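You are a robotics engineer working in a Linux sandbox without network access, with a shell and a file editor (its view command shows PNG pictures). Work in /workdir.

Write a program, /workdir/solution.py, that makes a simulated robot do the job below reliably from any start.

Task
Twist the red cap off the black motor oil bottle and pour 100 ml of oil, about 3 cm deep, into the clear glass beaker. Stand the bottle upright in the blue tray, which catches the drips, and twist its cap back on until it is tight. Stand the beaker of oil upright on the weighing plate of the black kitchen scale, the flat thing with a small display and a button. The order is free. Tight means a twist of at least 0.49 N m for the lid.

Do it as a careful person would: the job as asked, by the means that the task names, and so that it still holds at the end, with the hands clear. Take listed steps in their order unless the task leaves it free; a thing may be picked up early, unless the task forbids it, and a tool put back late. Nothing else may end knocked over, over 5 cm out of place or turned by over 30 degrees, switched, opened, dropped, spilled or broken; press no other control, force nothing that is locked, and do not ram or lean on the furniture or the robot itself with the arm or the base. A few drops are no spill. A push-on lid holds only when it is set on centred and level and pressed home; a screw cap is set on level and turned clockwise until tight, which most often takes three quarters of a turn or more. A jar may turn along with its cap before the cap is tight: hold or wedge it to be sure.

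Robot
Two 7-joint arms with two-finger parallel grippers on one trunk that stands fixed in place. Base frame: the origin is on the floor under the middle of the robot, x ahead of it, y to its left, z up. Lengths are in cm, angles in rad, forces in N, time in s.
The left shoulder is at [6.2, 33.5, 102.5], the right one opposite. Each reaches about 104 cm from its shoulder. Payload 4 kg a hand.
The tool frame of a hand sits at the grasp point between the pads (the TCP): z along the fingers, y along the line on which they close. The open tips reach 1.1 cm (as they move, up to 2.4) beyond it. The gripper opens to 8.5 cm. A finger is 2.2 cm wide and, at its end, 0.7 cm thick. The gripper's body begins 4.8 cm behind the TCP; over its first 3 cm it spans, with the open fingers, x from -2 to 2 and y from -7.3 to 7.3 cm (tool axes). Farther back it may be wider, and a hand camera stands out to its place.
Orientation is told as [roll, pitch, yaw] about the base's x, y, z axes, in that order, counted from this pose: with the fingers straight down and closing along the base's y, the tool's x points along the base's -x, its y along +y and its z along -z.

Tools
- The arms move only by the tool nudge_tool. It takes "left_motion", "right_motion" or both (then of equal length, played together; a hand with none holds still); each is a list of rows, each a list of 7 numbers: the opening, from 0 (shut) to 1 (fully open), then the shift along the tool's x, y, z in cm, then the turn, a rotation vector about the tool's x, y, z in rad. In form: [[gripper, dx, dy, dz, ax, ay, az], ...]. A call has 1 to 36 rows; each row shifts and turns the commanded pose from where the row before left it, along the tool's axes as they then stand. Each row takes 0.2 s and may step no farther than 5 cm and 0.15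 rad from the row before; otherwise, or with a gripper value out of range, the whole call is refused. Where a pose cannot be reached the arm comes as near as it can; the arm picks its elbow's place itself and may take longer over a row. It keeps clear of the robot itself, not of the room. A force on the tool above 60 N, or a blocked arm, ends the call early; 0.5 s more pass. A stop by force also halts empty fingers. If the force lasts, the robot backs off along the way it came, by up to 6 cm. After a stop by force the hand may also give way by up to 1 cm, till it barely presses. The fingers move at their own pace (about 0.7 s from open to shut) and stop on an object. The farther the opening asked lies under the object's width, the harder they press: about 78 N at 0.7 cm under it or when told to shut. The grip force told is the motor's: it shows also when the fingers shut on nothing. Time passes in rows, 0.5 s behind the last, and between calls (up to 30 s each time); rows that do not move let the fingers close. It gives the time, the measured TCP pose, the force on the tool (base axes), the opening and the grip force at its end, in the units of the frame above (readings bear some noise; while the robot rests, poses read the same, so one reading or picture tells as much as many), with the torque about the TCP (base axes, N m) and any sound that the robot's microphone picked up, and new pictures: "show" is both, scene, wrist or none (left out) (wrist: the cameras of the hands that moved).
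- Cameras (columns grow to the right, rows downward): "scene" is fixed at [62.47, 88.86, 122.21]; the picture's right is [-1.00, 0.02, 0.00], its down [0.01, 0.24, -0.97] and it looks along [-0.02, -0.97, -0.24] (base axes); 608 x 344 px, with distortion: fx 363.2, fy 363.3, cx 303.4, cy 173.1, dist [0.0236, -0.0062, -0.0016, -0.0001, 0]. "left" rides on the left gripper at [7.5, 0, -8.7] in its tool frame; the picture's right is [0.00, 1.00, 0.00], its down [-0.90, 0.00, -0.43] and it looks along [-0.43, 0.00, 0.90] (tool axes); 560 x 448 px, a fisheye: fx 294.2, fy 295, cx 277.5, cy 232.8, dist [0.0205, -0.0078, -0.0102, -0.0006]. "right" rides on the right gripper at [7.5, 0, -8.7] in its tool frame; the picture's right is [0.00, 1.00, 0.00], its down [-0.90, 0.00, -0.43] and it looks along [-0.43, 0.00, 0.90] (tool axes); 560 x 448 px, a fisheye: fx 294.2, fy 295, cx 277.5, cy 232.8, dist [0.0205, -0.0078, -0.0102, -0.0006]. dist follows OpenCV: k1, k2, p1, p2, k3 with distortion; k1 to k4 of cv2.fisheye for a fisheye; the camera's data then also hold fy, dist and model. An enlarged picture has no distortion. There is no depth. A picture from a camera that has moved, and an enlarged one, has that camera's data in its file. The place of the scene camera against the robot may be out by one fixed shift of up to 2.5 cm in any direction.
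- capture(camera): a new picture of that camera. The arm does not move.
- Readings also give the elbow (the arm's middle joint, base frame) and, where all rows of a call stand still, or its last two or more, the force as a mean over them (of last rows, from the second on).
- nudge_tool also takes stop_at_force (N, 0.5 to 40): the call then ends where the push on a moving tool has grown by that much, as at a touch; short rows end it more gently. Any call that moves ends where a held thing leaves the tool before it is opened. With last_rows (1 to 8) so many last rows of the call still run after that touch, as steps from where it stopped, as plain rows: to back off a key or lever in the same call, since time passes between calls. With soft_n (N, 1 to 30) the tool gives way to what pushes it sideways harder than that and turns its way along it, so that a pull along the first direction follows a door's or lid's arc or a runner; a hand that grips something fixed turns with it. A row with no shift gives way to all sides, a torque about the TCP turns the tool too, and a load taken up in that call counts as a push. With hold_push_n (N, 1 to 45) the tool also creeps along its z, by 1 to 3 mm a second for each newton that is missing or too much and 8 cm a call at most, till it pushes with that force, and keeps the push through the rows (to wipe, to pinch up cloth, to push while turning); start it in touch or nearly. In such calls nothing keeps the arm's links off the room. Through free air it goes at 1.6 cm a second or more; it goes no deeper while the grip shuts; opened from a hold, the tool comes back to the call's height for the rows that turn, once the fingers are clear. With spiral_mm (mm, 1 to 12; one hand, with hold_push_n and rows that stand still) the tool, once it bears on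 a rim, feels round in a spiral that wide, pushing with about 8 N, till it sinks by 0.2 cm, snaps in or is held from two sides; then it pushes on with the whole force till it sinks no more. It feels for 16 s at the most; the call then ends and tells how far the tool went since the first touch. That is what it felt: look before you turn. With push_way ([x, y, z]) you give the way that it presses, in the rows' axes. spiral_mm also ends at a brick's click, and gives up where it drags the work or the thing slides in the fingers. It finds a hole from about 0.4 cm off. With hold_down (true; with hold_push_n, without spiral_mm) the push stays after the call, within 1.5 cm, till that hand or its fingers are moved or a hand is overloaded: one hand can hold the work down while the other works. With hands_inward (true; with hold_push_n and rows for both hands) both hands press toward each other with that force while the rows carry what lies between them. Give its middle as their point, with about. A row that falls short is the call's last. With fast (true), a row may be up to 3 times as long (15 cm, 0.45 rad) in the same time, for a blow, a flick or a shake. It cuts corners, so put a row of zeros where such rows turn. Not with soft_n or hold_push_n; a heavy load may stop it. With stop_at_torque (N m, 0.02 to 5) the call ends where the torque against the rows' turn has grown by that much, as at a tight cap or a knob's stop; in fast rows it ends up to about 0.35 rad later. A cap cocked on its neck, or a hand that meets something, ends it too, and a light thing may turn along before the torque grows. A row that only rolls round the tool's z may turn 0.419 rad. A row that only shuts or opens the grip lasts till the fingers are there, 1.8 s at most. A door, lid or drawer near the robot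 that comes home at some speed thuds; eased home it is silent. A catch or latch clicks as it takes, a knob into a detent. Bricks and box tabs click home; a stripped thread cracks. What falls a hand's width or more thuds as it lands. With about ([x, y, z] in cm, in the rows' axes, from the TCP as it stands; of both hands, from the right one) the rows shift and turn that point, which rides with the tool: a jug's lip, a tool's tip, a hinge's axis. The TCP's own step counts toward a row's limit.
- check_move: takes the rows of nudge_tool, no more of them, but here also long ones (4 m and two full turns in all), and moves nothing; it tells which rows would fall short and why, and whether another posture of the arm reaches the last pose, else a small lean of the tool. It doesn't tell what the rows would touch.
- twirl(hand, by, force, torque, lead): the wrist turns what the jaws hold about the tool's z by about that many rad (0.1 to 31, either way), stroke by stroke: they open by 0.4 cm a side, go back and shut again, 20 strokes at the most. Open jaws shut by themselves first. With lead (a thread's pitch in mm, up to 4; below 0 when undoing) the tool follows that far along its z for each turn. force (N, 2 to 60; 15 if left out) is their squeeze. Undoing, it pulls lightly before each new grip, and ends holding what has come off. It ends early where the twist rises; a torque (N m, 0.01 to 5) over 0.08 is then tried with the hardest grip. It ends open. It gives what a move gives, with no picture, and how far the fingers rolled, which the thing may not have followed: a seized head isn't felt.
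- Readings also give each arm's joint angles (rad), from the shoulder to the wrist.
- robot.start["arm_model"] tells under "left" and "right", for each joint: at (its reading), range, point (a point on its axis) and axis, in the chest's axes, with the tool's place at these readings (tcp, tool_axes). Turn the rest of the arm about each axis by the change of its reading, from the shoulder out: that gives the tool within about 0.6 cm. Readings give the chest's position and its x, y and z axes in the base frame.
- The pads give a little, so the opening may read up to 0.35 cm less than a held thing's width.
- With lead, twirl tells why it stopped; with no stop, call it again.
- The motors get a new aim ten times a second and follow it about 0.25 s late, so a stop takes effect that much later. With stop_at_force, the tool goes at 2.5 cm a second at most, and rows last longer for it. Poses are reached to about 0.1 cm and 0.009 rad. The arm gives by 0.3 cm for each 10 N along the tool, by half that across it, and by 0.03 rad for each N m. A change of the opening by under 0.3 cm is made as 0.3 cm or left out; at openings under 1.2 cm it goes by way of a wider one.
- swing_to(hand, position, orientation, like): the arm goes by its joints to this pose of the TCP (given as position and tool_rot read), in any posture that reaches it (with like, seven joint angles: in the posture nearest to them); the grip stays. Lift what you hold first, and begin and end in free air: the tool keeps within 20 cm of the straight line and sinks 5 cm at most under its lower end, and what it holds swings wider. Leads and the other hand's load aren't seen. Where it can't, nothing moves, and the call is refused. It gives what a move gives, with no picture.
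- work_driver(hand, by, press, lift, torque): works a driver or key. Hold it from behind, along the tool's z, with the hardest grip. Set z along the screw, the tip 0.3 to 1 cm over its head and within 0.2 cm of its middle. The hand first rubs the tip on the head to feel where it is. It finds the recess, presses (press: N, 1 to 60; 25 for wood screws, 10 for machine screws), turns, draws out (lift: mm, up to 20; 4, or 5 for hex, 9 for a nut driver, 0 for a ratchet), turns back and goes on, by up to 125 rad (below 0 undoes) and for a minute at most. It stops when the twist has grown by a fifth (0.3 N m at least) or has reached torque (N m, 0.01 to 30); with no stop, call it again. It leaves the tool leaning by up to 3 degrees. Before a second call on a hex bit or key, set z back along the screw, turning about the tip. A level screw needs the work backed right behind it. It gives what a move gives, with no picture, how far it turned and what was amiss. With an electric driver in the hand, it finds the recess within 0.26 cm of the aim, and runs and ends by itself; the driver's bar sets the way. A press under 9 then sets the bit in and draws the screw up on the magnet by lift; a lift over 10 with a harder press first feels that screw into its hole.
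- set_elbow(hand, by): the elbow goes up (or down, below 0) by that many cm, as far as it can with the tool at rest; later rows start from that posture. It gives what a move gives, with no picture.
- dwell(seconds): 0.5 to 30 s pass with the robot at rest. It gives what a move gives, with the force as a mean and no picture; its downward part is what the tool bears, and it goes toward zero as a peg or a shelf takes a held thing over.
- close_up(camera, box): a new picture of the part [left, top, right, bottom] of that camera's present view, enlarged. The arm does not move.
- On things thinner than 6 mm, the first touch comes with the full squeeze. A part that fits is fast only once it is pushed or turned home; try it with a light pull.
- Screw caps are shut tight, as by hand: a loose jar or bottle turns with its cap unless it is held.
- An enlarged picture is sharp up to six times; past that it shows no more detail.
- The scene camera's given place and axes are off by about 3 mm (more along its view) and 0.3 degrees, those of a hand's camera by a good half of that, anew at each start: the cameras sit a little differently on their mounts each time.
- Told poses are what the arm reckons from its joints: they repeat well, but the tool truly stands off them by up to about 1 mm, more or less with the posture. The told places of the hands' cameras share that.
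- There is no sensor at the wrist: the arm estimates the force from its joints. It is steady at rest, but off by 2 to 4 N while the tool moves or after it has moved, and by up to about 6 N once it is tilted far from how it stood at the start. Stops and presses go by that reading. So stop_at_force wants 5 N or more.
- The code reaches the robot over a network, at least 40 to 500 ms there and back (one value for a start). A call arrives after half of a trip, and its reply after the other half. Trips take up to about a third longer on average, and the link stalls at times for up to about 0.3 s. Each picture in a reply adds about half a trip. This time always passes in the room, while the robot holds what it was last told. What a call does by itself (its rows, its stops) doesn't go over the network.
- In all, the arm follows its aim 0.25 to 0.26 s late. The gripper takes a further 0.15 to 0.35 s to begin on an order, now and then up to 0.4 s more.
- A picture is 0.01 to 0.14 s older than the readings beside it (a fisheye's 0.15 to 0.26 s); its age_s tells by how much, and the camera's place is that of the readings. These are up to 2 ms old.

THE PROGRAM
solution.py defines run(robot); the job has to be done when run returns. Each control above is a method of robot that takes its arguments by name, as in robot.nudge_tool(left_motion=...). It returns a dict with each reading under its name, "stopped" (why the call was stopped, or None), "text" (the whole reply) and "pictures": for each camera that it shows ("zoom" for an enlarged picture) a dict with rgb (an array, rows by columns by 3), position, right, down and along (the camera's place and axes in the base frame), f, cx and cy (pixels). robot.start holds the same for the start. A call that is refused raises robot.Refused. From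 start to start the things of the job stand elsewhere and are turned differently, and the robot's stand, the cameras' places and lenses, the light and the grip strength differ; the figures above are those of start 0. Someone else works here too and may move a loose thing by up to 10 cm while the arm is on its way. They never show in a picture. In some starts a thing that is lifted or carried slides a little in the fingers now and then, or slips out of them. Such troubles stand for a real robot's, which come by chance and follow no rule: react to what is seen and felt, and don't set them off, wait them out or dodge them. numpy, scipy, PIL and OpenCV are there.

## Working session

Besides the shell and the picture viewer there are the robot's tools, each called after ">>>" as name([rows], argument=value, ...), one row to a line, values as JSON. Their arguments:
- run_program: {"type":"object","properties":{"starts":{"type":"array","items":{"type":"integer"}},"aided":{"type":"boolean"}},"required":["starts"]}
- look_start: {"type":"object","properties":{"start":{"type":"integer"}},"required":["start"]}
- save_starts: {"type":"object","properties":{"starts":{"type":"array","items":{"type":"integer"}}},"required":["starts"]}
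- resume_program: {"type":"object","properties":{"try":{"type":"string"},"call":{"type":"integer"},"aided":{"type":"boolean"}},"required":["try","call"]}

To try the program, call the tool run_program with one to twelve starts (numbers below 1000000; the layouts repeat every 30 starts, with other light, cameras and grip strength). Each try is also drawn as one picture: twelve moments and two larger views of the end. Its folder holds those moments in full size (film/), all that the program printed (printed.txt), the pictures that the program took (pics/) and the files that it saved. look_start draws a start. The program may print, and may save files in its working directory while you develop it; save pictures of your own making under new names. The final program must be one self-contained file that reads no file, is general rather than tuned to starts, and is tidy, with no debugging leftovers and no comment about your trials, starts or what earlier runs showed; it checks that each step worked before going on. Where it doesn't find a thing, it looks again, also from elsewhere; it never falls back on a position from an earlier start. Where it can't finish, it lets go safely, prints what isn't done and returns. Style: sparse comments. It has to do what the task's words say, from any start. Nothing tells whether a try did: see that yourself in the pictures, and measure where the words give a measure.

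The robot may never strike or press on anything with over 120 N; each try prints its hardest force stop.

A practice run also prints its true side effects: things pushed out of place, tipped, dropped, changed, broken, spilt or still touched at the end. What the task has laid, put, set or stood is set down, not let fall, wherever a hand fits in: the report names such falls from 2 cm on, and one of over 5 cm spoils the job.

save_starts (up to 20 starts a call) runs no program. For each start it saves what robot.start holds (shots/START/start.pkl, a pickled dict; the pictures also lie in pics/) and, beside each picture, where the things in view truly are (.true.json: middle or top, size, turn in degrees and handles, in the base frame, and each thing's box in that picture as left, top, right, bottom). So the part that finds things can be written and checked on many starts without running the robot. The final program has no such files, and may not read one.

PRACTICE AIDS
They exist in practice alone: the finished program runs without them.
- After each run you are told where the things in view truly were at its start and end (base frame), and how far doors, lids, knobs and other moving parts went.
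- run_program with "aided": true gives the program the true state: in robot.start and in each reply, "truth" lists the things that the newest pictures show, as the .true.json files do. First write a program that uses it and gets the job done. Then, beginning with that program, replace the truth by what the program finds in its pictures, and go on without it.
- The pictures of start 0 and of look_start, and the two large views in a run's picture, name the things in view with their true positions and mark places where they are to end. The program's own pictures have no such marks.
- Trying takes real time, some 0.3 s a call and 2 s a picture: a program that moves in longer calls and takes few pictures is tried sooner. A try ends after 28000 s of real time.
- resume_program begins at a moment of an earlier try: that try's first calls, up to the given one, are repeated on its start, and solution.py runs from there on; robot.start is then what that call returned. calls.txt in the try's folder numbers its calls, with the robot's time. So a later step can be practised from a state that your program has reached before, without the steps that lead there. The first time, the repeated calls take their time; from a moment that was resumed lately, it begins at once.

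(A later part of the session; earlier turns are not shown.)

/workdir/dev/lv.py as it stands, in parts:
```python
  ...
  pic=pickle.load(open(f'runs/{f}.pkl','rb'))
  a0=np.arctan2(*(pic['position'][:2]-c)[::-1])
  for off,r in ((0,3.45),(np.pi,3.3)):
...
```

View /workdir/dev/m.png

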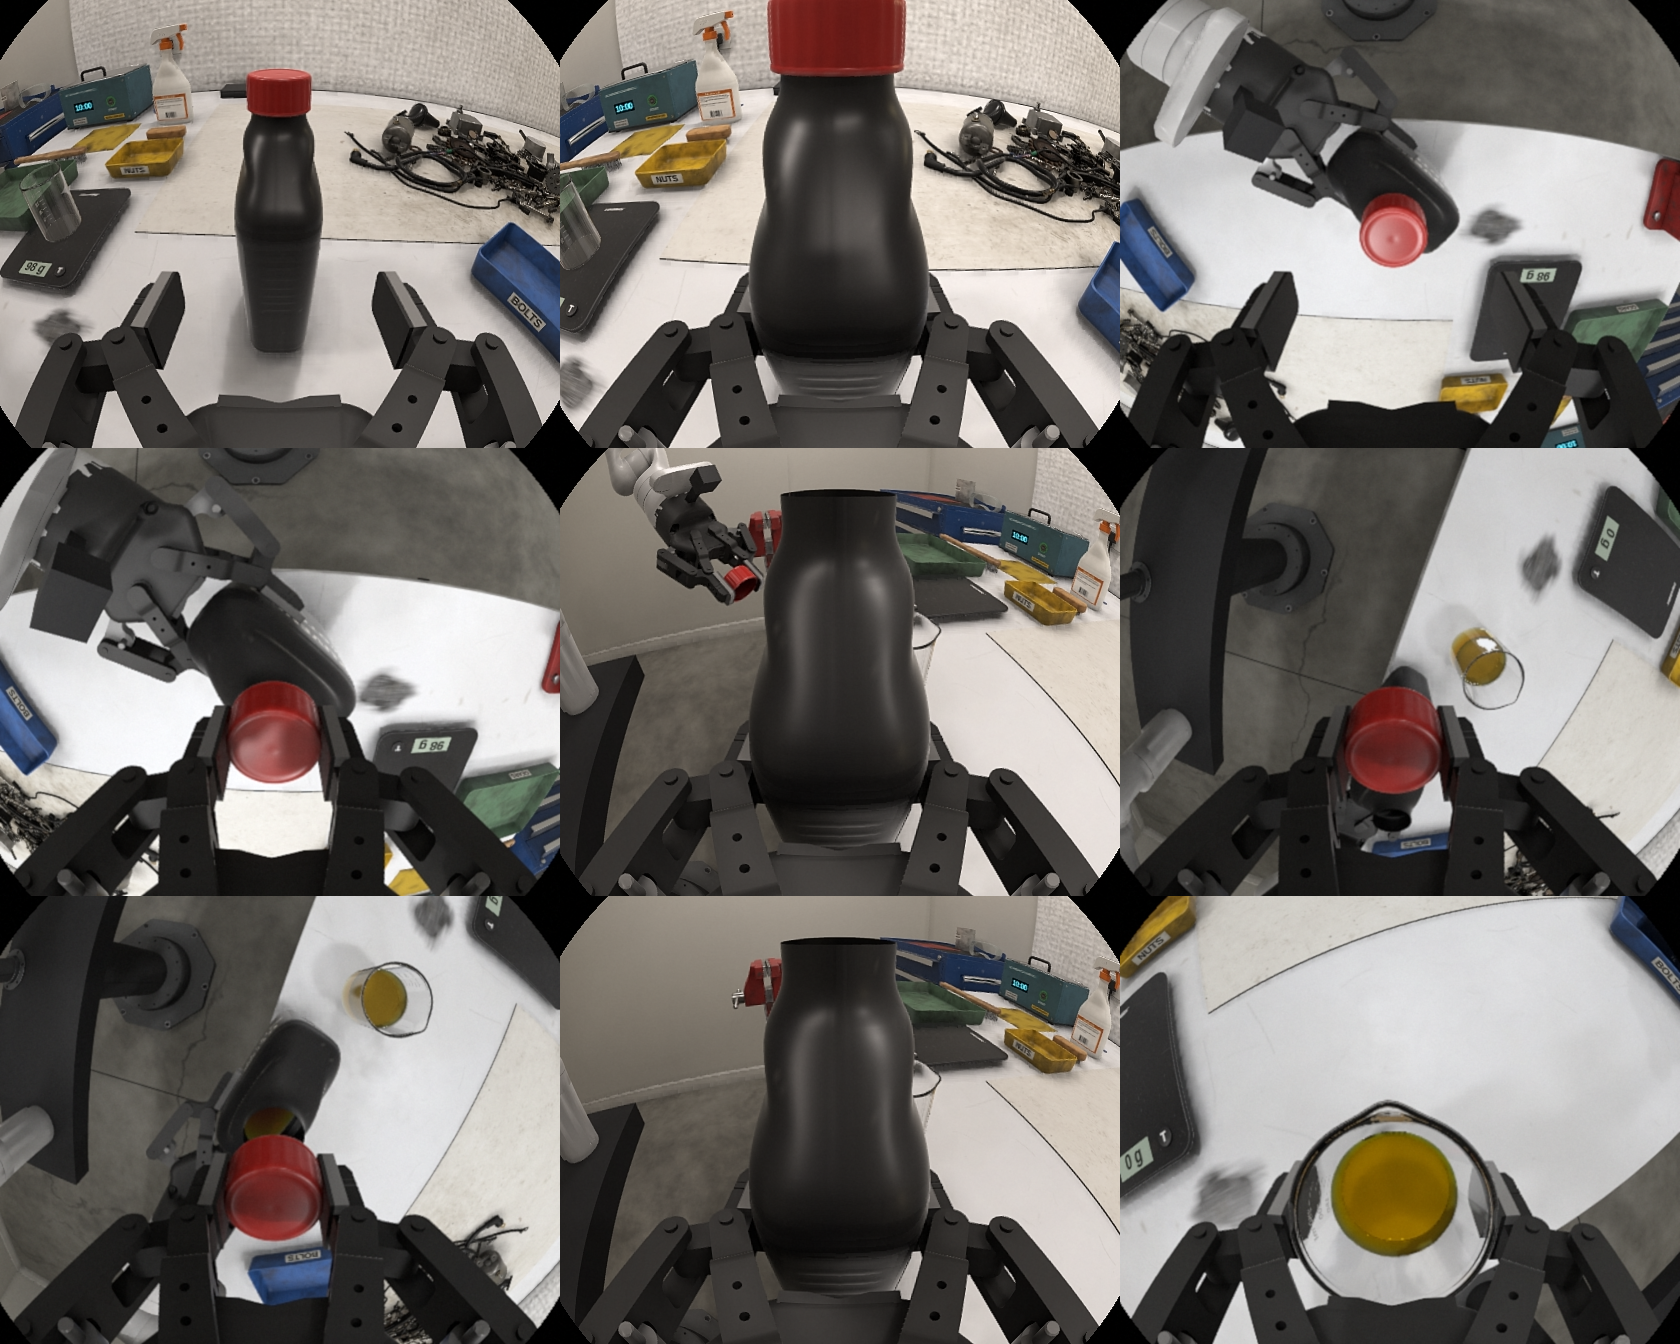

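>>> run_program(starts=[10,11,12,13,14,15,16,17,18,19])

```text
start 10: the program crashed; ended at 20 s after 3 calls; force stops 0; side effects: none; picture: runs/015_start10/film.png
truly, at the start (base frame, cm): motor oil bottle middle [59.3, -15.0, 96.1], turned 114.0 degrees; lab beaker middle [61.8, 15.1, 89.7], turned 120.0 degrees; bolt tray top [48.0, -34.8, 85.2], turned 74.0 degrees; kitchen scale pan top [59.0, 34.0, 86.8], turned -90.0 degrees; lid middle [59.3, -15.0, 106.5], turned 114.0 degrees; kitchen scale tare button middle [48.6, 28.5, 86.9], slid to -0.0 (shut 0.0, open 0.2); blue bolt tray middle [48.0, -34.8, 87.0], turned 74.0 degrees
truly, at the end (base frame, cm): motor oil bottle middle [59.3, -15.0, 96.1], turned 114.0 degrees; lab beaker middle [61.8, 15.1, 89.7], turned 120.0 degrees; bolt tray top [48.0, -34.8, 85.2], turned 74.0 degrees; kitchen scale pan top [59.0, 34.0, 86.8], turned -90.0 degrees; lid middle [59.3, -15.0, 106.5], turned 114.0 degrees; kitchen scale tare button middle [48.6, 28.5, 86.9], slid to -0.0 (shut 0.0, open 0.2); blue bolt tray middle [48.0, -34.8, 87.0], turned 74.0 degrees; kitchen scale middle [57.2, 34.0, 85.9], turned -90.0 degrees
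truly, parts that move: kitchen scale tare button slides from 0 (shut) to 2 (open) mm: -0 at the start, -0 to -0 on the way, -0 at the end
t=9.6 swing left err [-0.04  0.   -0.01] 0.0039 q [0.141, -0.169, -0.326, 1.463, 0.197, 1.337, -0.469] [-1.1, 34.58, 143.91]
t=19.5 swing right err [ 0.01  0.04 -0.01] 0.0064 q [0.246, -0.161, -0.255, 1.459, 0.229, 1.349, -0.499] [-0.51, -35.2, 143.99]
Traceback (most recent call last):
  File "solution.py", line 125, in run
    L=b.snap('left','sl'); T=b.rep['truth']; R=b.snap('right','sr'); T=T+b.rep['truth']
                             ~~~~~^^^^^^^^^
KeyError: 'truth'

start 11: the program crashed; ended at 20 s after 3 calls; force stops 0; side effects: none; picture: runs/015_start11/film.png
truly, at the start (base frame, cm): motor oil bottle middle [50.4, -5.7, 96.1], turned -96.0 degrees; lab beaker middle [48.9, 23.3, 89.7], turned -93.0 degrees; bolt tray top [62.1, -41.8, 85.2], turned 150.0 degrees; kitchen scale pan top [67.5, 29.0, 86.8], turned -90.0 degrees; lid middle [50.4, -5.7, 106.5], turned -96.0 degrees; kitchen scale tare button middle [57.1, 23.5, 86.9], slid to -0.0 (shut 0.0, open 0.2)
truly, at the end (base frame, cm): motor oil bottle middle [50.4, -5.7, 96.1], turned -96.0 degrees; lab beaker middle [48.9, 23.3, 89.7], turned -93.0 degrees; bolt tray top [62.1, -41.8, 85.2], turned 150.0 degrees; kitchen scale pan top [67.5, 29.0, 86.8], turned -90.0 degrees; lid middle [50.4, -5.7, 106.5], turned -96.0 degrees; kitchen scale tare button middle [57.1, 23.5, 86.9], slid to -0.0 (shut 0.0, open 0.2)
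truly, parts that move: kitchen scale tare button slides from 0 (shut) to 2 (open) mm: -0 at the start, -0 to -0 on the way, -0 at the end
t=9.6 swing left err [-0.01 -0.01 -0.04] 0.0074 q [0.208, -0.166, -0.281, 1.463, 0.216, 1.34, -0.485] [-0.81, 35.0, 144.02]
t=19.2 swing right err [ 0.06 -0.02 -0.02] 0.0039 q [0.251, -0.161, -0.244, 1.457, 0.223, 1.349, -0.497] [-0.5, -35.2, 144.01]
Traceback (most recent call last):
  File "solution.py", line 125, in run
    L=b.snap('left','sl'); T=b.rep['truth']; R=b.snap('right','sr'); T=T+b.rep['truth']
                             ~~~~~^^^^^^^^^
KeyError: 'truth'

start 12: the program crashed; ended at 20 s after 3 calls; force stops 0; side effects: none; picture: runs/015_start12/film.png
truly, at the start (base frame, cm): motor oil bottle middle [61.9, -14.1, 96.1], turned -25.0 degrees; lab beaker middle [66.0, 11.6, 89.7], turned 23.0 degrees; bolt tray top [53.7, -32.9, 85.2], turned -66.0 degrees; kitchen scale pan top [73.8, 29.0, 86.8], turned -90.0 degrees; lid middle [61.9, -14.1, 106.5], turned -25.0 degrees; blue bolt tray middle [53.7, -32.9, 87.0], turned -66.0 degrees; kitchen scale tare button middle [63.4, 23.5, 86.9], slid to -0.0 (shut 0.0, open 0.2)
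truly, at the end (base frame, cm): motor oil bottle middle [61.9, -14.1, 96.1], turned -25.0 degrees; lab beaker middle [66.0, 11.6, 89.7], turned 23.0 degrees; bolt tray top [53.7, -32.9, 85.2], turned -66.0 degrees; kitchen scale pan top [73.8, 29.0, 86.8], turned -90.0 degrees; lid middle [61.9, -14.1, 106.5], turned -25.0 degrees; blue bolt tray middle [53.7, -32.9, 87.0], turned -66.0 degrees; kitchen scale tare button middle [63.4, 23.5, 86.9], slid to -0.0 (shut 0.0, open 0.2)
truly, parts that move: kitchen scale tare button slides from 0 (shut) to 2 (open) mm: -0 at the start, -0 to -0 on the way, -0 at the end
t=9.3 swing left err [-0.04  0.04 -0.02] 0.0058 q [0.136, -0.168, -0.332, 1.459, 0.199, 1.34, -0.469] [-1.0, 34.51, 143.9]
t=19.3 swing right err [0.01 0.   0.04] 0.0051 q [0.288, -0.164, -0.22, 1.464, 0.237, 1.346, -0.506] [-0.49, -35.5, 144.0]
Traceback (most recent call last):
  File "solution.py", line 125, in run
    L=b.snap('left','sl'); T=b.rep['truth']; R=b.snap('right','sr'); T=T+b.rep['truth']
                             ~~~~~^^^^^^^^^
KeyError: 'truth'

start 13: the program crashed; ended at 19 s after 3 calls; force stops 0; side effects: none; picture: runs/015_start13/film.png
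truly, at the start (base frame, cm): motor oil bottle middle [66.2, -12.6, 96.1], turned -14.0 degrees; lab beaker middle [65.4, 2.6, 89.7], turned -92.0 degrees; bolt tray top [55.7, -43.1, 85.2], turned 144.0 degrees; kitchen scale pan top [64.6, 29.0, 86.8], turned -90.0 degrees; lid middle [66.2, -12.6, 106.5], turned -14.0 degrees; kitchen scale tare button middle [54.2, 23.5, 86.9], slid to -0.0 (shut 0.0, open 0.2)
truly, at the end (base frame, cm): motor oil bottle middle [66.2, -12.6, 96.1], turned -14.0 degrees; lab beaker middle [65.4, 2.6, 89.7], turned -92.0 degrees; bolt tray top [55.7, -43.1, 85.2], turned 144.0 degrees; kitchen scale pan top [64.6, 29.0, 86.8], turned -90.0 degrees; lid middle [66.2, -12.6, 106.5], turned -14.0 degrees; kitchen scale tare button middle [54.2, 23.5, 86.9], slid to -0.0 (shut 0.0, open 0.2)
truly, parts that move: kitchen scale tare button slides from 0 (shut) to 2 (open) mm: -0 at the start, -0 to -0 on the way, -0 at the end
t=9.3 swing left err [ 0.03 -0.02  0.01] 0.0042 q [0.185, -0.162, -0.293, 1.457, 0.204, 1.346, -0.478] [-0.8, 34.81, 143.99]
t=19.0 swing right err [-0.06 -0.04 -0.03] 0.005 q [0.194, -0.169, -0.288, 1.466, 0.211, 1.337, -0.483] [-1.0, -34.91, 143.89]
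Traceback (most recent call last):
  File "solution.py", line 125, in run
    L=b.snap('left','sl'); T=b.rep['truth']; R=b.snap('right','sr'); T=T+b.rep['truth']
                             ~~~~~^^^^^^^^^
KeyError: 'truth'

start 14: the program crashed; ended at 19 s after 3 calls; force stops 0; side effects: none; picture: runs/015_start14/film.png
truly, at the start (base frame, cm): motor oil bottle middle [66.0, -18.2, 96.1], turned 175.0 degrees; lab beaker middle [48.5, 13.2, 89.7], turned 27.0 degrees; bolt tray top [52.4, -45.5, 85.2], turned 91.0 degrees; kitchen scale pan top [71.8, 29.0, 86.8], turned -90.0 degrees; lid middle [66.0, -18.2, 106.5], turned 174.0 degrees; blue bolt tray middle [52.4, -45.5, 87.0], turned 91.0 degrees; kitchen scale tare button middle [61.4, 23.5, 86.9], slid to -0.0 (shut 0.0, open 0.2)
truly, at the end (base frame, cm): motor oil bottle middle [66.0, -18.2, 96.1], turned 175.0 degrees; lab beaker middle [48.5, 13.2, 89.7], turned 27.0 degrees; bolt tray top [52.4, -45.5, 85.2], turned 91.0 degrees; kitchen scale pan top [71.8, 29.0, 86.8], turned -90.0 degrees; lid middle [66.0, -18.2, 106.5], turned 174.0 degrees; kitchen scale tare button middle [61.4, 23.5, 86.9], slid to -0.0 (shut 0.0, open 0.2)
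truly, parts that move: kitchen scale tare button slides from 0 (shut) to 2 (open) mm: -0 at the start, -0 to -0 on the way, -0 at the end
t=9.2 swing left err [-0.02  0.    0.  ] 0.0039 q [0.164, -0.168, -0.309, 1.463, 0.202, 1.339, -0.475] [-1.0, 34.71, 143.9]
t=18.6 swing right err [ 0.02 -0.02 -0.01] 0.0024 q [0.243, -0.162, -0.255, 1.461, 0.225, 1.346, -0.499] [-0.59, -35.21, 143.99]
Traceback (most recent call last):
  File "solution.py", line 125, in run
    L=b.snap('left','sl'); T=b.rep['truth']; R=b.snap('right','sr'); T=T+b.rep['truth']
                             ~~~~~^^^^^^^^^
KeyError: 'truth'

start 15: the program crashed; ended at 20 s after 3 calls; force stops 0; side effects: none; picture: runs/015_start15/film.png
truly, at the start (base frame, cm): motor oil bottle middle [62.9, -10.8, 96.1], turned 101.0 degrees; lab beaker middle [63.3, 9.2, 89.7], turned 70.0 degrees; bolt tray top [56.7, -40.3, 85.2], turned -83.0 degrees; kitchen scale pan top [76.8, 24.0, 86.8], turned -90.0 degrees; lid middle [62.9, -10.8, 106.5], turned 101.0 degrees; kitchen scale tare button middle [66.4, 18.5, 86.9], slid to -0.0 (shut 0.0, open 0.2)
truly, at the end (base frame, cm): motor oil bottle middle [62.9, -10.8, 96.1], turned 101.0 degrees; lab beaker middle [63.3, 9.2, 89.7], turned 70.0 degrees; bolt tray top [56.7, -40.3, 85.2], turned -83.0 degrees; kitchen scale pan top [76.8, 24.0, 86.8], turned -90.0 degrees; lid middle [62.9, -10.8, 106.5], turned 101.0 degrees
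truly, parts that move: kitchen scale tare button slides from 0 (shut) to 2 (open) mm: -0 at the start, -0 to -0 on the way, -0 at the end
t=9.7 swing left err [-0.01  0.    0.01] 0.005 q [0.19, -0.162, -0.29, 1.457, 0.208, 1.346, -0.48] [-0.81, 34.9, 144.02]
t=19.7 swing right err [-0.03  0.03 -0.01] 0.005 q [0.227, -0.166, -0.265, 1.464, 0.218, 1.339, -0.49] [-0.79, -35.1, 143.99]
Traceback (most recent call last):
  File "solution.py", line 125, in run
    L=b.snap('left','sl'); T=b.rep['truth']; R=b.snap('right','sr'); T=T+b.rep['truth']
                             ~~~~~^^^^^^^^^
KeyError: 'truth'

start 16: the program crashed; ended at 20 s after 3 calls; force stops 0; side effects: none; picture: runs/015_start16/film.png
truly, at the start (base frame, cm): motor oil bottle middle [68.7, -5.6, 96.1], turned 112.0 degrees; lab beaker middle [65.1, 9.0, 89.7], turned 146.0 degrees; bolt tray top [56.5, -40.9, 85.2], turned 138.0 degrees; kitchen scale pan top [69.1, 29.0, 86.8], turned -90.0 degrees; lid middle [68.7, -5.6, 106.5], turned 112.0 degrees; kitchen scale tare button middle [58.7, 23.5, 86.9], slid to -0.0 (shut 0.0, open 0.2)
truly, at the end (base frame, cm): motor oil bottle middle [68.7, -5.6, 96.1], turned 112.0 degrees; lab beaker middle [65.1, 9.0, 89.7], turned 146.0 degrees; bolt tray top [56.5, -40.9, 85.2], turned 138.0 degrees; kitchen scale pan top [69.1, 29.0, 86.8], turned -90.0 degrees; lid middle [68.7, -5.6, 106.5], turned 112.0 degrees; kitchen scale tare button middle [58.7, 23.5, 86.9], slid to -0.0 (shut 0.0, open 0.2)
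truly, parts that move: kitchen scale tare button slides from 0 (shut) to 2 (open) mm: -0 at the start, -0 to -0 on the way, -0 at the end
t=9.4 swing left err [-0.03 -0.03  0.  ] 0.0039 q [0.202, -0.164, -0.281, 1.459, 0.211, 1.346, -0.483] [-0.79, 35.0, 144.0]
t=19.3 swing right err [-0.02 -0.05  0.03] 0.0035 q [0.213, -0.168, -0.269, 1.463, 0.211, 1.34, -0.483] [-0.91, -35.1, 143.89]
Traceback (most recent call last):
  File "solution.py", line 125, in run
    L=b.snap('left','sl'); T=b.rep['truth']; R=b.snap('right','sr'); T=T+b.rep['truth']
                             ~~~~~^^^^^^^^^
KeyError: 'truth'

start 17: the program crashed; ended at 19 s after 3 calls; force stops 0; side effects: none; picture: runs/015_start17/film.png
truly, at the start (base frame, cm): motor oil bottle middle [56.4, 1.8, 96.1], turned -20.0 degrees; lab beaker middle [62.7, 12.6, 89.7], turned 8.0 degrees; bolt tray top [53.5, -36.5, 85.2], turned 78.0 degrees; kitchen scale pan top [73.7, 34.0, 86.8], turned -90.0 degrees; lid middle [56.4, 1.8, 106.5], turned -20.0 degrees
truly, at the end (base frame, cm): motor oil bottle middle [56.4, 1.8, 96.1], turned -20.0 degrees; lab beaker middle [62.7, 12.6, 89.7], turned 8.0 degrees; bolt tray top [53.5, -36.5, 85.2], turned 78.0 degrees; kitchen scale pan top [73.7, 34.0, 86.8], turned -90.0 degrees; lid middle [56.4, 1.8, 106.5], turned -20.0 degrees; blue bolt tray middle [53.5, -36.5, 87.0], turned 78.0 degrees
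t=9.5 swing left err [-0.03 -0.02  0.06] 0.006 q [0.15, -0.164, -0.326, 1.456, 0.206, 1.346, -0.476] [-0.9, 34.61, 144.0]
t=18.8 swing right err [ 0.06 -0.04  0.08] 0.0046 q [0.257, -0.161, -0.246, 1.459, 0.232, 1.347, -0.506] [-0.62, -35.3, 144.01]
Traceback (most recent call last):
  File "solution.py", line 125, in run
    L=b.snap('left','sl'); T=b.rep['truth']; R=b.snap('right','sr'); T=T+b.rep['truth']
                             ~~~~~^^^^^^^^^
KeyError: 'truth'

start 18: the program crashed; ended at 19 s after 3 calls; force stops 0; side effects: none; picture: runs/015_start18/film.png
truly, at the start (base frame, cm): motor oil bottle middle [69.4, -1.5, 96.1], turned -156.0 degrees; lab beaker middle [55.8, 14.3, 89.7], turned 34.0 degrees; bolt tray top [58.6, -23.5, 85.2], turned 59.0 degrees; kitchen scale pan top [65.5, 34.0, 86.8], turned -90.0 degrees; lid middle [69.4, -1.5, 106.5], turned -156.0 degrees; blue bolt tray middle [58.6, -23.5, 87.0], turned 59.0 degrees; kitchen scale tare button middle [55.1, 28.5, 86.9], slid to -0.0 (shut 0.0, open 0.2)
truly, at the end (base frame, cm): motor oil bottle middle [69.4, -1.5, 96.1], turned -156.0 degrees; lab beaker middle [55.8, 14.3, 89.7], turned 34.0 degrees; bolt tray top [58.6, -23.5, 85.2], turned 59.0 degrees; kitchen scale pan top [65.5, 34.0, 86.8], turned -90.0 degrees; lid middle [69.4, -1.5, 106.5], turned -156.0 degrees; kitchen scale tare button middle [55.1, 28.5, 86.9], slid to -0.0 (shut 0.0, open 0.2); blue bolt tray middle [58.6, -23.5, 87.0], turned 59.0 degrees
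truly, parts that move: kitchen scale tare button slides from 0 (shut) to 2 (open) mm: -0 at the start, -0 to -0 on the way, -0 at the end
t=9.5 swing left err [-0.05  0.06 -0.03] 0.0058 q [0.168, -0.166, -0.309, 1.463, 0.206, 1.34, -0.476] [-1.01, 34.8, 143.9]
t=18.9 swing right err [-0.04 -0.02 -0.01] 0.0046 q [0.229, -0.164, -0.267, 1.463, 0.225, 1.346, -0.497] [-0.69, -35.09, 143.99]
Traceback (most recent call last):
  File "solution.py", line 125, in run
    L=b.snap('left','sl'); T=b.rep['truth']; R=b.snap('right','sr'); T=T+b.rep['truth']
                             ~~~~~^^^^^^^^^
KeyError: 'truth'

start 19: the program crashed; ended at 21 s after 3 calls; force stops 0; side effects: none; picture: runs/015_start19/film.png
truly, at the start (base frame, cm): motor oil bottle middle [57.1, -0.7, 96.1], turned -27.0 degrees; lab beaker middle [59.8, 16.7, 89.7], turned 132.0 degrees; bolt tray top [68.8, -46.6, 85.2], turned 106.0 degrees; kitchen scale pan top [81.8, 31.1, 86.8], turned -90.0 degrees; lid middle [57.1, -0.7, 106.5], turned -27.0 degrees
truly, at the end (base frame, cm): motor oil bottle middle [57.1, -0.7, 96.1], turned -27.0 degrees; lab beaker middle [59.8, 16.7, 89.7], turned 132.0 degrees; bolt tray top [68.8, -46.6, 85.2], turned 106.0 degrees; kitchen scale pan top [81.8, 31.1, 86.8], turned -90.0 degrees; lid middle [57.1, -0.7, 106.5], turned -27.0 degrees
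t=10.0 swing left err [-0.01 -0.01  0.03] 0.0035 q [0.129, -0.164, -0.337, 1.456, 0.195, 1.344, -0.471] [-0.93, 34.49, 143.99]
t=19.8 swing right err [0.01 0.03 0.01] 0.0054 q [0.269, -0.162, -0.237, 1.463, 0.236, 1.347, -0.506] [-0.5, -35.41, 144.01]
Traceback (most recent call last):
  File "solution.py", line 125, in run
    L=b.snap('left','sl'); T=b.rep['truth']; R=b.snap('right','sr'); T=T+b.rep['truth']
                             ~~~~~^^^^^^^^^
KeyError: 'truth'
```

```bash
mkdir -p /workdir/src && cd /workdir && cat > src/a_geo.py <<'E'
"""Pours 100 ml of motor oil into the beaker, recaps the bottle, and stands both in their places.

The right hand carries and pours the bottle; the left works the cap, watches the oil and carries
the beaker. Lengths are in cm; headings, pitches, yaws and tilts are in degrees.
"""
from dataclasses import dataclass, replace

import cv2
import numpy as np
from scipy.optimize import minimize
from scipy.spatial.transform import Rotation

BENCH = 85.0
WORK_ZONE = (36.0, 96.0, -62.0, 46.0)
UP = np.array([0.0, 0.0, 1.0])

# height, half width, half thickness
BOTTLE_PROFILE = np.array([
    (0.0, 5.75, 2.8), (1.0, 5.85, 2.85), (14.5, 5.85, 2.85), (16.0, 5.4, 2.65), (17.0, 4.4, 2.4),
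    (18.0, 3.2, 2.1), (19.0, 2.2, 1.85), (20.0, 1.7, 1.7), (22.3, 1.7, 1.7)])
LIP_HEIGHT, NECK_RADIUS = 22.3, 1.7
CAP_RADIUS, CAP_HEIGHT, CAP_MIDDLE = 1.95, 2.2, 21.5
BEAKER_RADIUS, BEAKER_BORE, BEAKER_FLOOR, BEAKER_HEIGHT = 3.55, 3.33, 0.2, 9.5
PLATE_OFFSET = 1.8

# half length, half width, corner radius, height
SIZES = {
    "bottle": (5.85, 2.85, 1.8, 22.6),
    "beaker": (3.8, 3.8, 3.8, BEAKER_HEIGHT),
    "cap": (CAP_RADIUS, CAP_RADIUS, CAP_RADIUS, CAP_HEIGHT),
    "tray": (10.0, 6.5, 1.0, 4.0),
    "scale": (11.0, 8.5, 1.5, 1.8),
}


class Failed(Exception):
    pass


def turn(vector):
    return Rotation.from_rotvec(vector).as_matrix()


def turn_of(matrix):
    return Rotation.from_matrix(matrix).as_rotvec()


def spin(degrees):
    return turn(UP * np.radians(degrees))


def way(heading):
    return np.array([np.cos(np.radians(heading)), np.sin(np.radians(heading)), 0.0])


def bearing(vector):
    return np.degrees(np.arctan2(vector[1], vector[0]))


def wrap(degrees, period=360.0):
    return (degrees + period / 2) % period - period / 2


def length(vector):
    return np.linalg.norm(vector, axis=-1)


def at(xy, height=0.0):
    return np.array([xy[0], xy[1], BENCH + height])


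def ring(half_x, half_y, corner, height, count=40):
    """Points round a level rectangle with rounded corners."""
    angle = (np.arange(count) + 0.5) * 2 * np.pi / count
    cos, sin = np.cos(angle), np.sin(angle)
    return np.column_stack([np.sign(cos) * (half_x - corner) + corner * cos,
                            np.sign(sin) * (half_y - corner) + corner * sin, np.full(count, height)])


def cylinder(radius, low, high):
    return np.vstack([ring(radius, radius, radius, height) for height in (low, high)])


def bottle_section(height):
    half_x, half_y = (np.interp(height, BOTTLE_PROFILE[:, 0], BOTTLE_PROFILE[:, i]) for i in (1, 2))
    return ring(half_x, half_y, min(half_y, SIZES["bottle"][2]), height)


@dataclass
class Thing:
    """Something that stands on the bench; `place` is the middle of its foot."""
    kind: str
    place: np.ndarray
    yaw: float = 0.0

    def distance(self, points):
        half_x, half_y, corner, height = SIZES[self.kind]
        local = (points - self.place) @ spin(self.yaw)
        beyond = np.abs(local[..., :2]) - (half_x - corner, half_y - corner)
        side = length(np.maximum(beyond, 0)) + np.minimum(beyond.max(-1), 0) - corner
        above = local[..., 2] - height
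        return np.hypot(np.maximum(side, 0), np.maximum(above, 0)) + np.minimum(np.maximum(side, above), 0)


E
cat > src/b_see.py <<'E'
class View:
    """A hand camera's picture, white-balanced, with the colour measures that the finders use."""

    def __init__(self, picture):
        self.picture = picture
        self.eye = np.array(picture["position"], float)
        self.axes = np.array([picture["right"], picture["down"], picture["along"]], float)
        rgb = cv2.GaussianBlur(np.asarray(picture["rgb"], np.float32), (0, 0), 0.7)
        pixels = rgb[::3, ::3].reshape(-1, 3)
        low, high = np.percentile(pixels.min(1), (84, 96))
        white = np.median(pixels[(pixels.min(1) >= low) & (pixels.min(1) <= high)], axis=0)
        red, green, blue = cv2.split(rgb / np.maximum(white, 1).astype(np.float32))
        value = np.maximum(red, np.maximum(green, blue))
        self.shade = -np.log(value + 0.06)
        self.dark = np.clip((0.62 - value) / 0.3, 0, 1)
        self.red = np.clip((red - np.maximum(green, blue)) / (red + 0.1) / 0.35, 0, 1)
        self.blue = np.clip(np.minimum(blue - red, 2 * (blue - green)) / (blue + 0.1) / 0.35, 0, 1)
        self.yellow = np.clip(np.minimum(red - blue, 2 * (green - blue)) / (red + 0.1) / 0.4, 0, 1)
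        self.colour = (value - np.minimum(red, np.minimum(green, blue))) / (value + 0.1)

    def project(self, points):
        x, y, z = np.moveaxis((points - self.eye) @ self.axes.T, -1, 0)
        radius = np.hypot(x, y) + 1e-9
        angle = np.arctan2(radius, z)
        gain = angle * np.polyval([*self.picture["dist"][3::-1], 1.0], np.minimum(angle, 1.25) ** 2) / radius
        return (self.picture["cx"] + self.picture["f"] * x * gain,
                self.picture["cy"] + self.picture["fy"] * y * gain)

    def sample(self, image, points, past_fingers=False):
        """The image at these points; NaN outside the picture and where the hand may be in the way."""
        u, v = self.project(points)
        maps = [np.atleast_2d(c).astype(np.float32) for c in (u, v)]
        values = cv2.remap(image, *maps, cv2.INTER_LINEAR, borderValue=np.nan).reshape(u.shape)
        u, v = u - self.picture["cx"], v - self.picture["cy"]
        seen = np.hypot(u, v) < 1.04 * self.picture["f"]
        if not past_fingers:
            seen &= (v < 34) | ((np.abs(u) < 85) & (v < 130))
        return np.where(seen, values, np.nan)

    def edge(self, image, points, outward, gaps, past_fingers=False):
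        """By how much the image is higher just inside these outline points than just outside."""
        shifts = np.array(gaps)[:, None, None] * outward
        inner, outer = (self.sample(image, points + sign * shifts, past_fingers) for sign in (-1, 1))
        return float(np.nan_to_num(np.clip(inner - outer, -0.2, 1.0)).mean())

    def outline(self, image, solid, gaps, past_fingers=False):
        """How well the image shows the silhouette of a convex solid, from 0 to 1."""
        sight = solid.mean(0) - self.eye
        across = np.cross(self.axes[1], sight)
        plane = np.array([across, np.cross(sight, across)])
        plane /= length(plane)[:, None]
        rays = solid - self.eye
        flat = rays @ plane.T * (sight @ sight / (rays @ sight))[:, None]
        hull = flat[cv2.convexHull(flat.astype(np.float32), returnPoints=False)[:, 0]]
        sides = np.roll(hull, -1, axis=0) - hull
        ends = np.cumsum(length(sides))
        marks = (np.arange(120) + 0.5) * ends[-1] / 120
        side = np.searchsorted(ends, marks)
        along = sides[side] / length(sides[side])[:, None]
        points = hull[side] + sides[side] - along * (ends[side] - marks)[:, None]
        outward = along[:, ::-1] * (1, -1)
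        return self.edge(image, self.eye + sight + points @ plane, outward @ plane, gaps, past_fingers)


def climb(score, start, steps):
    """The parameters near `start` with the best score, and that score."""
    start, steps = np.array(start, float), np.array(steps, float)
    simplex = np.vstack([np.zeros(len(start)), np.eye(len(start))])
    result = minimize(lambda x: -score(start + x * steps), simplex[0], method="Nelder-Mead",
                      options={"initial_simplex": simplex, "xatol": 0.02, "fatol": 1e-3, "maxfev": 220})
    return start + result.x * steps, -result.fun


def level_grid(zone, height, cell):
    xs, ys = np.arange(zone[0], zone[1], cell), np.arange(zone[2], zone[3], cell)
    return np.stack(np.meshgrid(xs, ys, [BENCH + height], indexing="ij"), -1)[:, :, 0]


def zone_round(place, radius):
    return place[0] - radius, place[0] + radius, place[1] - radius, place[1] + radius


def best_patch(image, grid, kind, yaws, border):
    """The place and yaw at which a thing's footprint covers high values and its border low ones."""
    cell = grid[1, 0, 0] - grid[0, 0, 0]
    reach = int((np.hypot(*SIZES[kind][:2]) + border) / cell) * cell
    patch = level_grid((-reach, reach + cell / 2) * 2, -30.0, cell)
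    best = (-np.inf, None, None)
    for yaw in yaws:
        distance = Thing(kind, at((0, 0)), yaw).distance(patch)
        inside, around = distance < 0, (distance > border / 3) & (distance < border)
        kernel = (inside / inside.sum() - around / around.sum()).astype(np.float32)
        match = cv2.filter2D(np.nan_to_num(image), -1, kernel, borderType=cv2.BORDER_CONSTANT)
        if match.max() > best[0]:
            best = (match.max(), grid.reshape(-1, 3)[match.argmax()], yaw)
    return best[1][0], best[1][1], best[2]


def fit_thing(kind, score, start, least):
    for gaps, steps in (((0.4, 0.9), (0.7, 0.7, 6.0)), ((0.12, 0.3), (0.2, 0.2, 2.0))):
        start, quality = climb(lambda x: score(at(x), spin(x[2]).T, gaps), start, steps)
    return Thing(kind, at(start), start[2]) if quality >= least else None


def find_edge(views):
    """The x of the bench's near edge."""
    grid = level_grid((25.0, 60.0, -30.0, 30.0), 0.0, 0.25)
    dark = np.fmin.reduce([view.sample(view.dark, grid) for view in views])
    profile = np.median(np.nan_to_num(dark, nan=1.0), axis=1)
    return grid[np.argmax(np.cumsum(profile - 0.2)), 0, 0]


def find_cap(views, zone, middle):
    """The foot of the axis of the red cap, given the height of the cap's middle."""
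    grid = level_grid(zone, middle + 0.5, 0.4)
    red = np.fmax.reduce([view.sample(view.red, grid) for view in views])
    spot = best_patch(red, grid, "cap", [0.0], 2.0)[:2]
    solid = cylinder(CAP_RADIUS, middle - CAP_HEIGHT / 2, middle + CAP_HEIGHT / 2)
    for gaps, step in (((0.3, 0.6), 0.4), ((0.08, 0.2), 0.1)):
        spot, quality = climb(lambda x: np.mean([view.outline(view.red, at(x) + solid, gaps) for view in views]),
                              spot, (step, step))
    return Thing("cap", at(spot)) if quality >= 0.3 / len(views) else None


def find_bottle(views, zone):
    cap = find_cap(views, zone, CAP_MIDDLE)
    if cap is None:
        return None
    solid = np.vstack([bottle_section(height) for height in BOTTLE_PROFILE[:7, 0]])

    def score(yaw, gaps):
        return np.mean([view.outline(view.dark, cap.place + solid @ spin(yaw).T, gaps) for view in views])

    yaw = max(range(0, 180, 5), key=lambda yaw: score(yaw, (0.3, 0.7)))
    yaw, quality = climb(lambda x: score(x[0], (0.15, 0.4)), [yaw], [2.0])
    return Thing("bottle", cap.place, yaw[0]) if quality >= 0.2 / len(views) else None


def find_tray(views, zone):
    grid = level_grid(zone, 2.5, 0.5)
    blue = np.fmax.reduce([view.sample(view.blue, grid) for view in views])
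    solid = np.vstack([ring(*SIZES["tray"]), ring(9.4, 5.9, 1.0, 0.0)])
    return fit_thing("tray", lambda place, axes, gaps: np.mean(
        [view.outline(view.blue, place + solid @ axes, gaps) for view in views]),
        best_patch(blue, grid, "tray", range(0, 180, 6), 3.0), 0.35 / len(views))


def find_scale(views, zone):
    """The scale, its yaw pointing from the display to the plate."""
    blacks = [view.dark * np.clip(2 - view.colour / 0.15, 0, 1) for view in views]
    grid = level_grid(zone, 1.5, 0.5)
    black = np.fmin.reduce([view.sample(image, grid) for view, image in zip(views, blacks)])
    solid = np.vstack([ring(*SIZES["scale"]), ring(*SIZES["scale"][:3], 0.3)])
    scale = fit_thing("scale", lambda place, axes, gaps: np.mean(
        [view.outline(image, place + solid @ axes, gaps) for view, image in zip(views, blacks)]),
        best_patch(black, grid, "scale", range(0, 180, 6), 2.0), 0.3 / len(views))
    if scale is None:
        return None
    display = level_grid((-9.6, -7.6, -2.0, 2.0), 1.8, 0.5) - at((0, 0))

    def darkness(yaw):
        points = scale.place + display @ spin(yaw).T
        return np.nan_to_num(np.fmin.reduce([view.sample(view.dark, points) for view in views]), nan=0.6).mean()

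    return replace(scale, yaw=wrap(min((scale.yaw, scale.yaw + 180), key=darkness)))


def rim_match(view, grid):
    """How plainly the beaker's rim, a thin line all round, shows about each point of the grid."""
    cell = grid[1, 0, 0] - grid[0, 0, 0]
    shade = view.sample(view.shade, grid)
    seen = ~np.isnan(shade)
    shade = cv2.GaussianBlur(np.nan_to_num(shade), (0, 0), 0.1 / cell)
    pad, apart = int(4.2 / cell) + 1, 0.42
    shade, seen = np.pad(shade, pad, mode="edge"), np.pad(seen, pad)

    def shifted(image, offset):
        row, column = pad + np.round(offset[:2] / cell).astype(int)
        return image[row:row + grid.shape[0], column:column + grid.shape[1]]

    lines = []
    for outward in map(way, range(0, 360, 10)):
        radii = [outward * (BEAKER_RADIUS - 0.1 + step) for step in (-apart, 0, apart)]
        inner, middle, outer = (shifted(shade, radius) for radius in radii)
        line = np.clip((middle - np.maximum(inner, outer)) / 0.15, -0.3, 1)
        lines.append(line * (shifted(seen, radii[0]) & shifted(seen, radii[2])))
    return np.mean(lines, axis=0)


def find_beaker(views, zone, foot=0.0):
    """The beaker, given the height on which it stands."""
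    for cell in (0.2, 0.05):
        grid = level_grid(zone, foot + BEAKER_HEIGHT, cell)
        match = sum(cv2.GaussianBlur(rim_match(view, grid), (0, 0), 0.1 / cell) for view in views)
        spot = grid.reshape(-1, 3)[match.argmax()]
        zone = zone_round(spot, 5.0)
    return Thing("beaker", at(spot, foot)) if match.max() >= 0.25 else None


E
cat > dev/tp.py <<'E'
import pickle,sys,time,glob
src=open('src/a_geo.py').read()+open('src/b_see.py').read()
src=src.replace('    return start + result.x * steps, -result.fun','    Q.append(-result.fun)\n    return start + result.x * steps, -result.fun').replace('    return Thing("beaker", at(spot, foot))','    Q.append(match.max())\n    return Thing("beaker", at(spot, foot))')
Q=[]
exec(src)
np.set_printoptions(precision=2,suppress=True,linewidth=170)
def tr(T,n):
    for t in T:
        if t['name']==n: return t
def err(th,t,per=180,off=0):
    q=f'q{Q[-1]:.2f}'
    if th is None: return 'NONE '+q
    p=th.place+(PLATE_OFFSET*way(th.yaw) if th.kind=='scale' else 0)
    e=p[:2]-np.array(t.get('centre',t.get('top')))[:2]
    return f"{e[0]:5.2f} {e[1]:5.2f} "+(f"{wrap(th.yaw-t['yaw']-off,per):5.1f} " if th.kind not in('beaker','cap') else '')+q
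if __name__=='__main__':
  for s in range(10):
    L,R=[pickle.load(open(f'runs/014_start{s}/{n}.pkl','rb')) for n in('sl','sr')]
    T=L['truth']+R['truth']
    t0=time.time()
    V=[View(L),View(R)]
    e=find_edge(V); Z=(e,)+WORK_ZONE[1:]
    print(s,f'edge {e:.1f}','| bot',err(find_bottle(V,WORK_ZONE),tr(T,'motor oil bottle')),'| bk',err(find_beaker(V,WORK_ZONE),tr(T,'lab beaker')),'| tray',err(find_tray(V,WORK_ZONE),tr(T,'bolt tray')),'| sc',err(find_scale(V,Z),tr(T,'kitchen scale pan'),360,90),f'{time.time()-t0:.1f}s')
E
python3 dev/tp.py
```

```text
0 edge 50.0 | bot -0.09 -0.09   5.1 q0.36 | bk  0.00  0.05 q0.67 | tray  0.09  0.39   0.4 q0.44 | sc -0.09  0.31   0.6 q0.43 0.4s
1 edge 49.5 | bot -0.10  0.21   3.9 q0.60 | bk  0.00  0.35 q0.68 | tray -0.21  0.49   0.5 q0.37 | sc  0.05  0.28   0.7 q0.36 0.4s
2 edge 45.0 | bot  0.02  0.24  -5.7 q0.42 | bk  0.15  0.10 q0.51 | tray -0.11  0.12  -0.2 q0.44 | sc  0.11  0.03   0.5 q0.40 0.4s
3 edge 45.0 | bot  0.10  0.18  -2.4 q0.47 | bk  0.00  0.35 q1.02 | tray  0.22  0.29   0.5 q0.50 | sc -0.03  0.33   0.8 q0.44 0.4s
4 edge 44.8 | bot -0.07  0.66   4.8 q0.30 | bk -0.45  0.70 q0.67 | tray -0.06  0.75   0.9 q0.47 | sc -0.22  0.21   0.1 q0.38 0.3s
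5 edge 39.8 | bot -0.24  0.70   6.2 q0.41 | bk -0.05  0.35 q0.79 | tray -0.38  0.56  -0.2 q0.38 | sc -0.16  0.33   1.1 q0.39 0.3s
6 edge 49.5 | bot NONE q0.08 | bk -0.40  0.05 q0.35 | tray  0.33  0.15  -0.3 q0.40 | sc  0.15 -0.10   0.4 q0.34 0.3s
7 edge 49.5 | bot NONE q0.09 | bk  0.25  0.05 q0.40 | tray  0.21  0.21   0.2 q0.35 | sc -0.29  0.14   0.2 q0.38 0.4s
8 edge 49.5 | bot -0.21  0.02   1.7 q0.51 | bk -0.25  0.00 q0.39 | tray -0.19  0.16   0.2 q0.42 | sc -0.29  0.50   1.0 q0.38 0.4s
9 edge 44.8 | bot -0.05  0.05   2.8 q0.34 | bk  0.25 -0.35 q0.53 | tray  0.36  0.08   0.1 q0.36 | sc  0.05 -0.17  -0.0 q0.40 0.4s
```

```bash
cd /workdir
cat > dev/ov.py <<'E'
from tp import *
def draw(im,V,P,col=(0,255,0),s=2):
    u,v=V.project(P)
    for a,b in zip(u.ravel(),v.ravel()): cv2.circle(im,(int((a+.5)*s*4-2),int((b+.5)*s*4-2)),3,col,-1,cv2.LINE_AA,2)
def big(d,s=2): return cv2.resize(d['rgb'],None,fx=s,fy=s,interpolation=cv2.INTER_CUBIC)
if __name__=='__main__':
  out=[]
  for f in ['003_start0/bpre','003_start0/bgrip','012_start0/neck','004_start0/capabove']:
    d=pickle.load(open(f'runs/{f}.pkl','rb')); V=View(d); t=tr(d['truth'],'motor oil bottle'); print(t)
    im=big(d); c=np.array(t['centre'])-[0,0,11.15]
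    for h in [0,7,12,14.5,15.3,16,17,18,19,20,21,22.3]:
        draw(im,V,c+bottle_section(h)@spin(t['yaw']).T)
    out.append(im[0:800,330:790])
  cv2.imwrite('dev/m.png',np.hstack(out)[...,::-1])
E
PYTHONPATH=dev python3 dev/ov.py
```

```text
Traceback (most recent call last):
  File "/workdir/dev/ov.py", line 1, in <module>
    from tp import *
  File "/workdir/dev/tp.py", line 5, in <module>
    exec(src)
    ~~~~^^^^^
  File "<string>", line 8, in <module>
ModuleNotFoundError: No module named 'cv2'
```

View /workdir/dev/m.png

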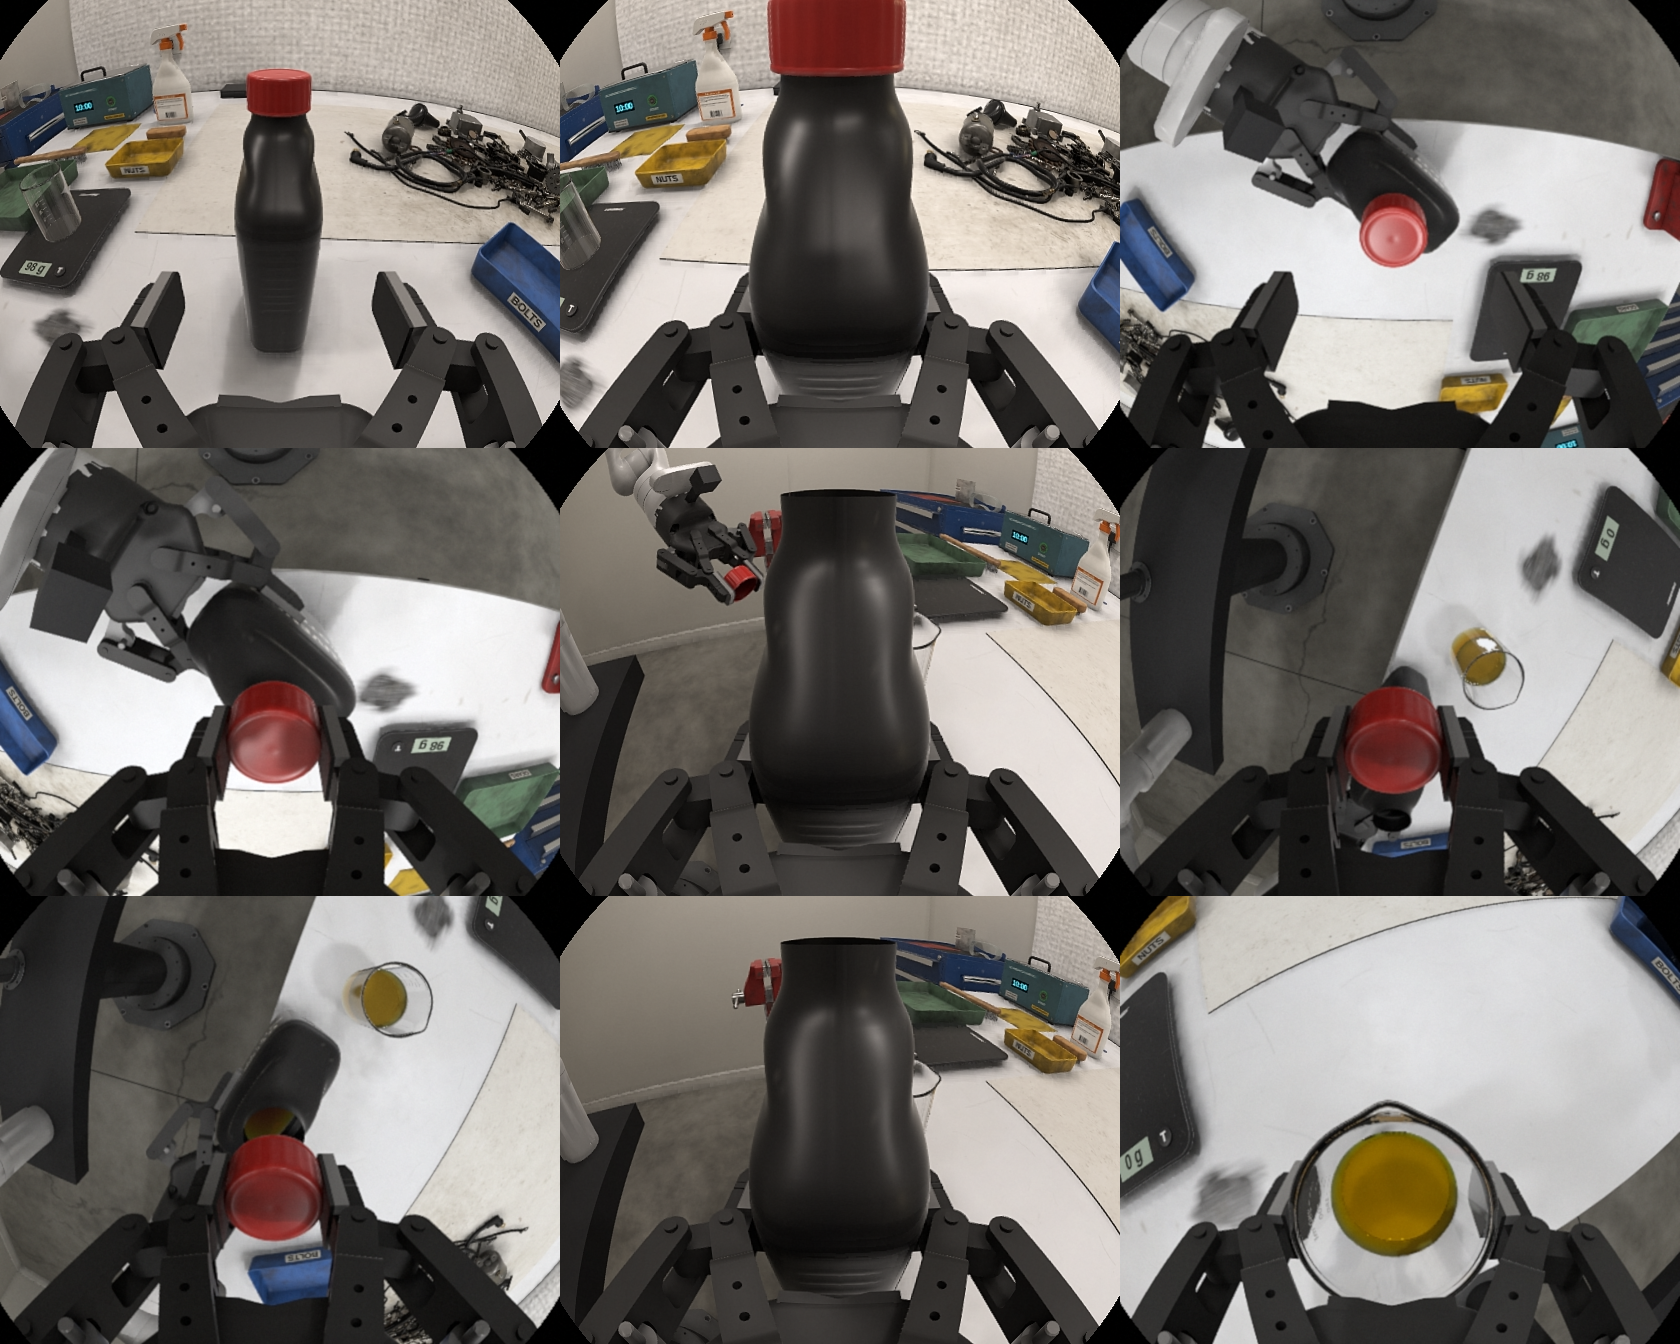

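```bash
cd /workdir && python3 dev/ov.py
```

```text
{'name': 'motor oil bottle', 'centre': [70.5, -3.1, 96.1], 'size': [11.7, 5.8, 22.3], 'yaw': -178.0, 'tilt': 0, 'foot_top_z': [85.0, 107.3]}
{'name': 'motor oil bottle', 'centre': [70.5, -3.0, 96.2], 'size': [11.7, 5.8, 22.3], 'yaw': -178.0, 'tilt': 0, 'foot_top_z': [85.0, 107.3]}
{'name': 'motor oil bottle', 'centre': [52.0, -2.9, 96.2], 'size': [11.7, 5.8, 22.3], 'yaw': -104.0, 'tilt': 0, 'foot_top_z': [85.0, 107.3]}
{'name': 'motor oil bottle', 'centre': [55.1, 8.0, 96.2], 'size': [11.7, 5.8, 22.3], 'yaw': -130.0, 'tilt': 0, 'foot_top_z': [85.0, 107.3]}
```

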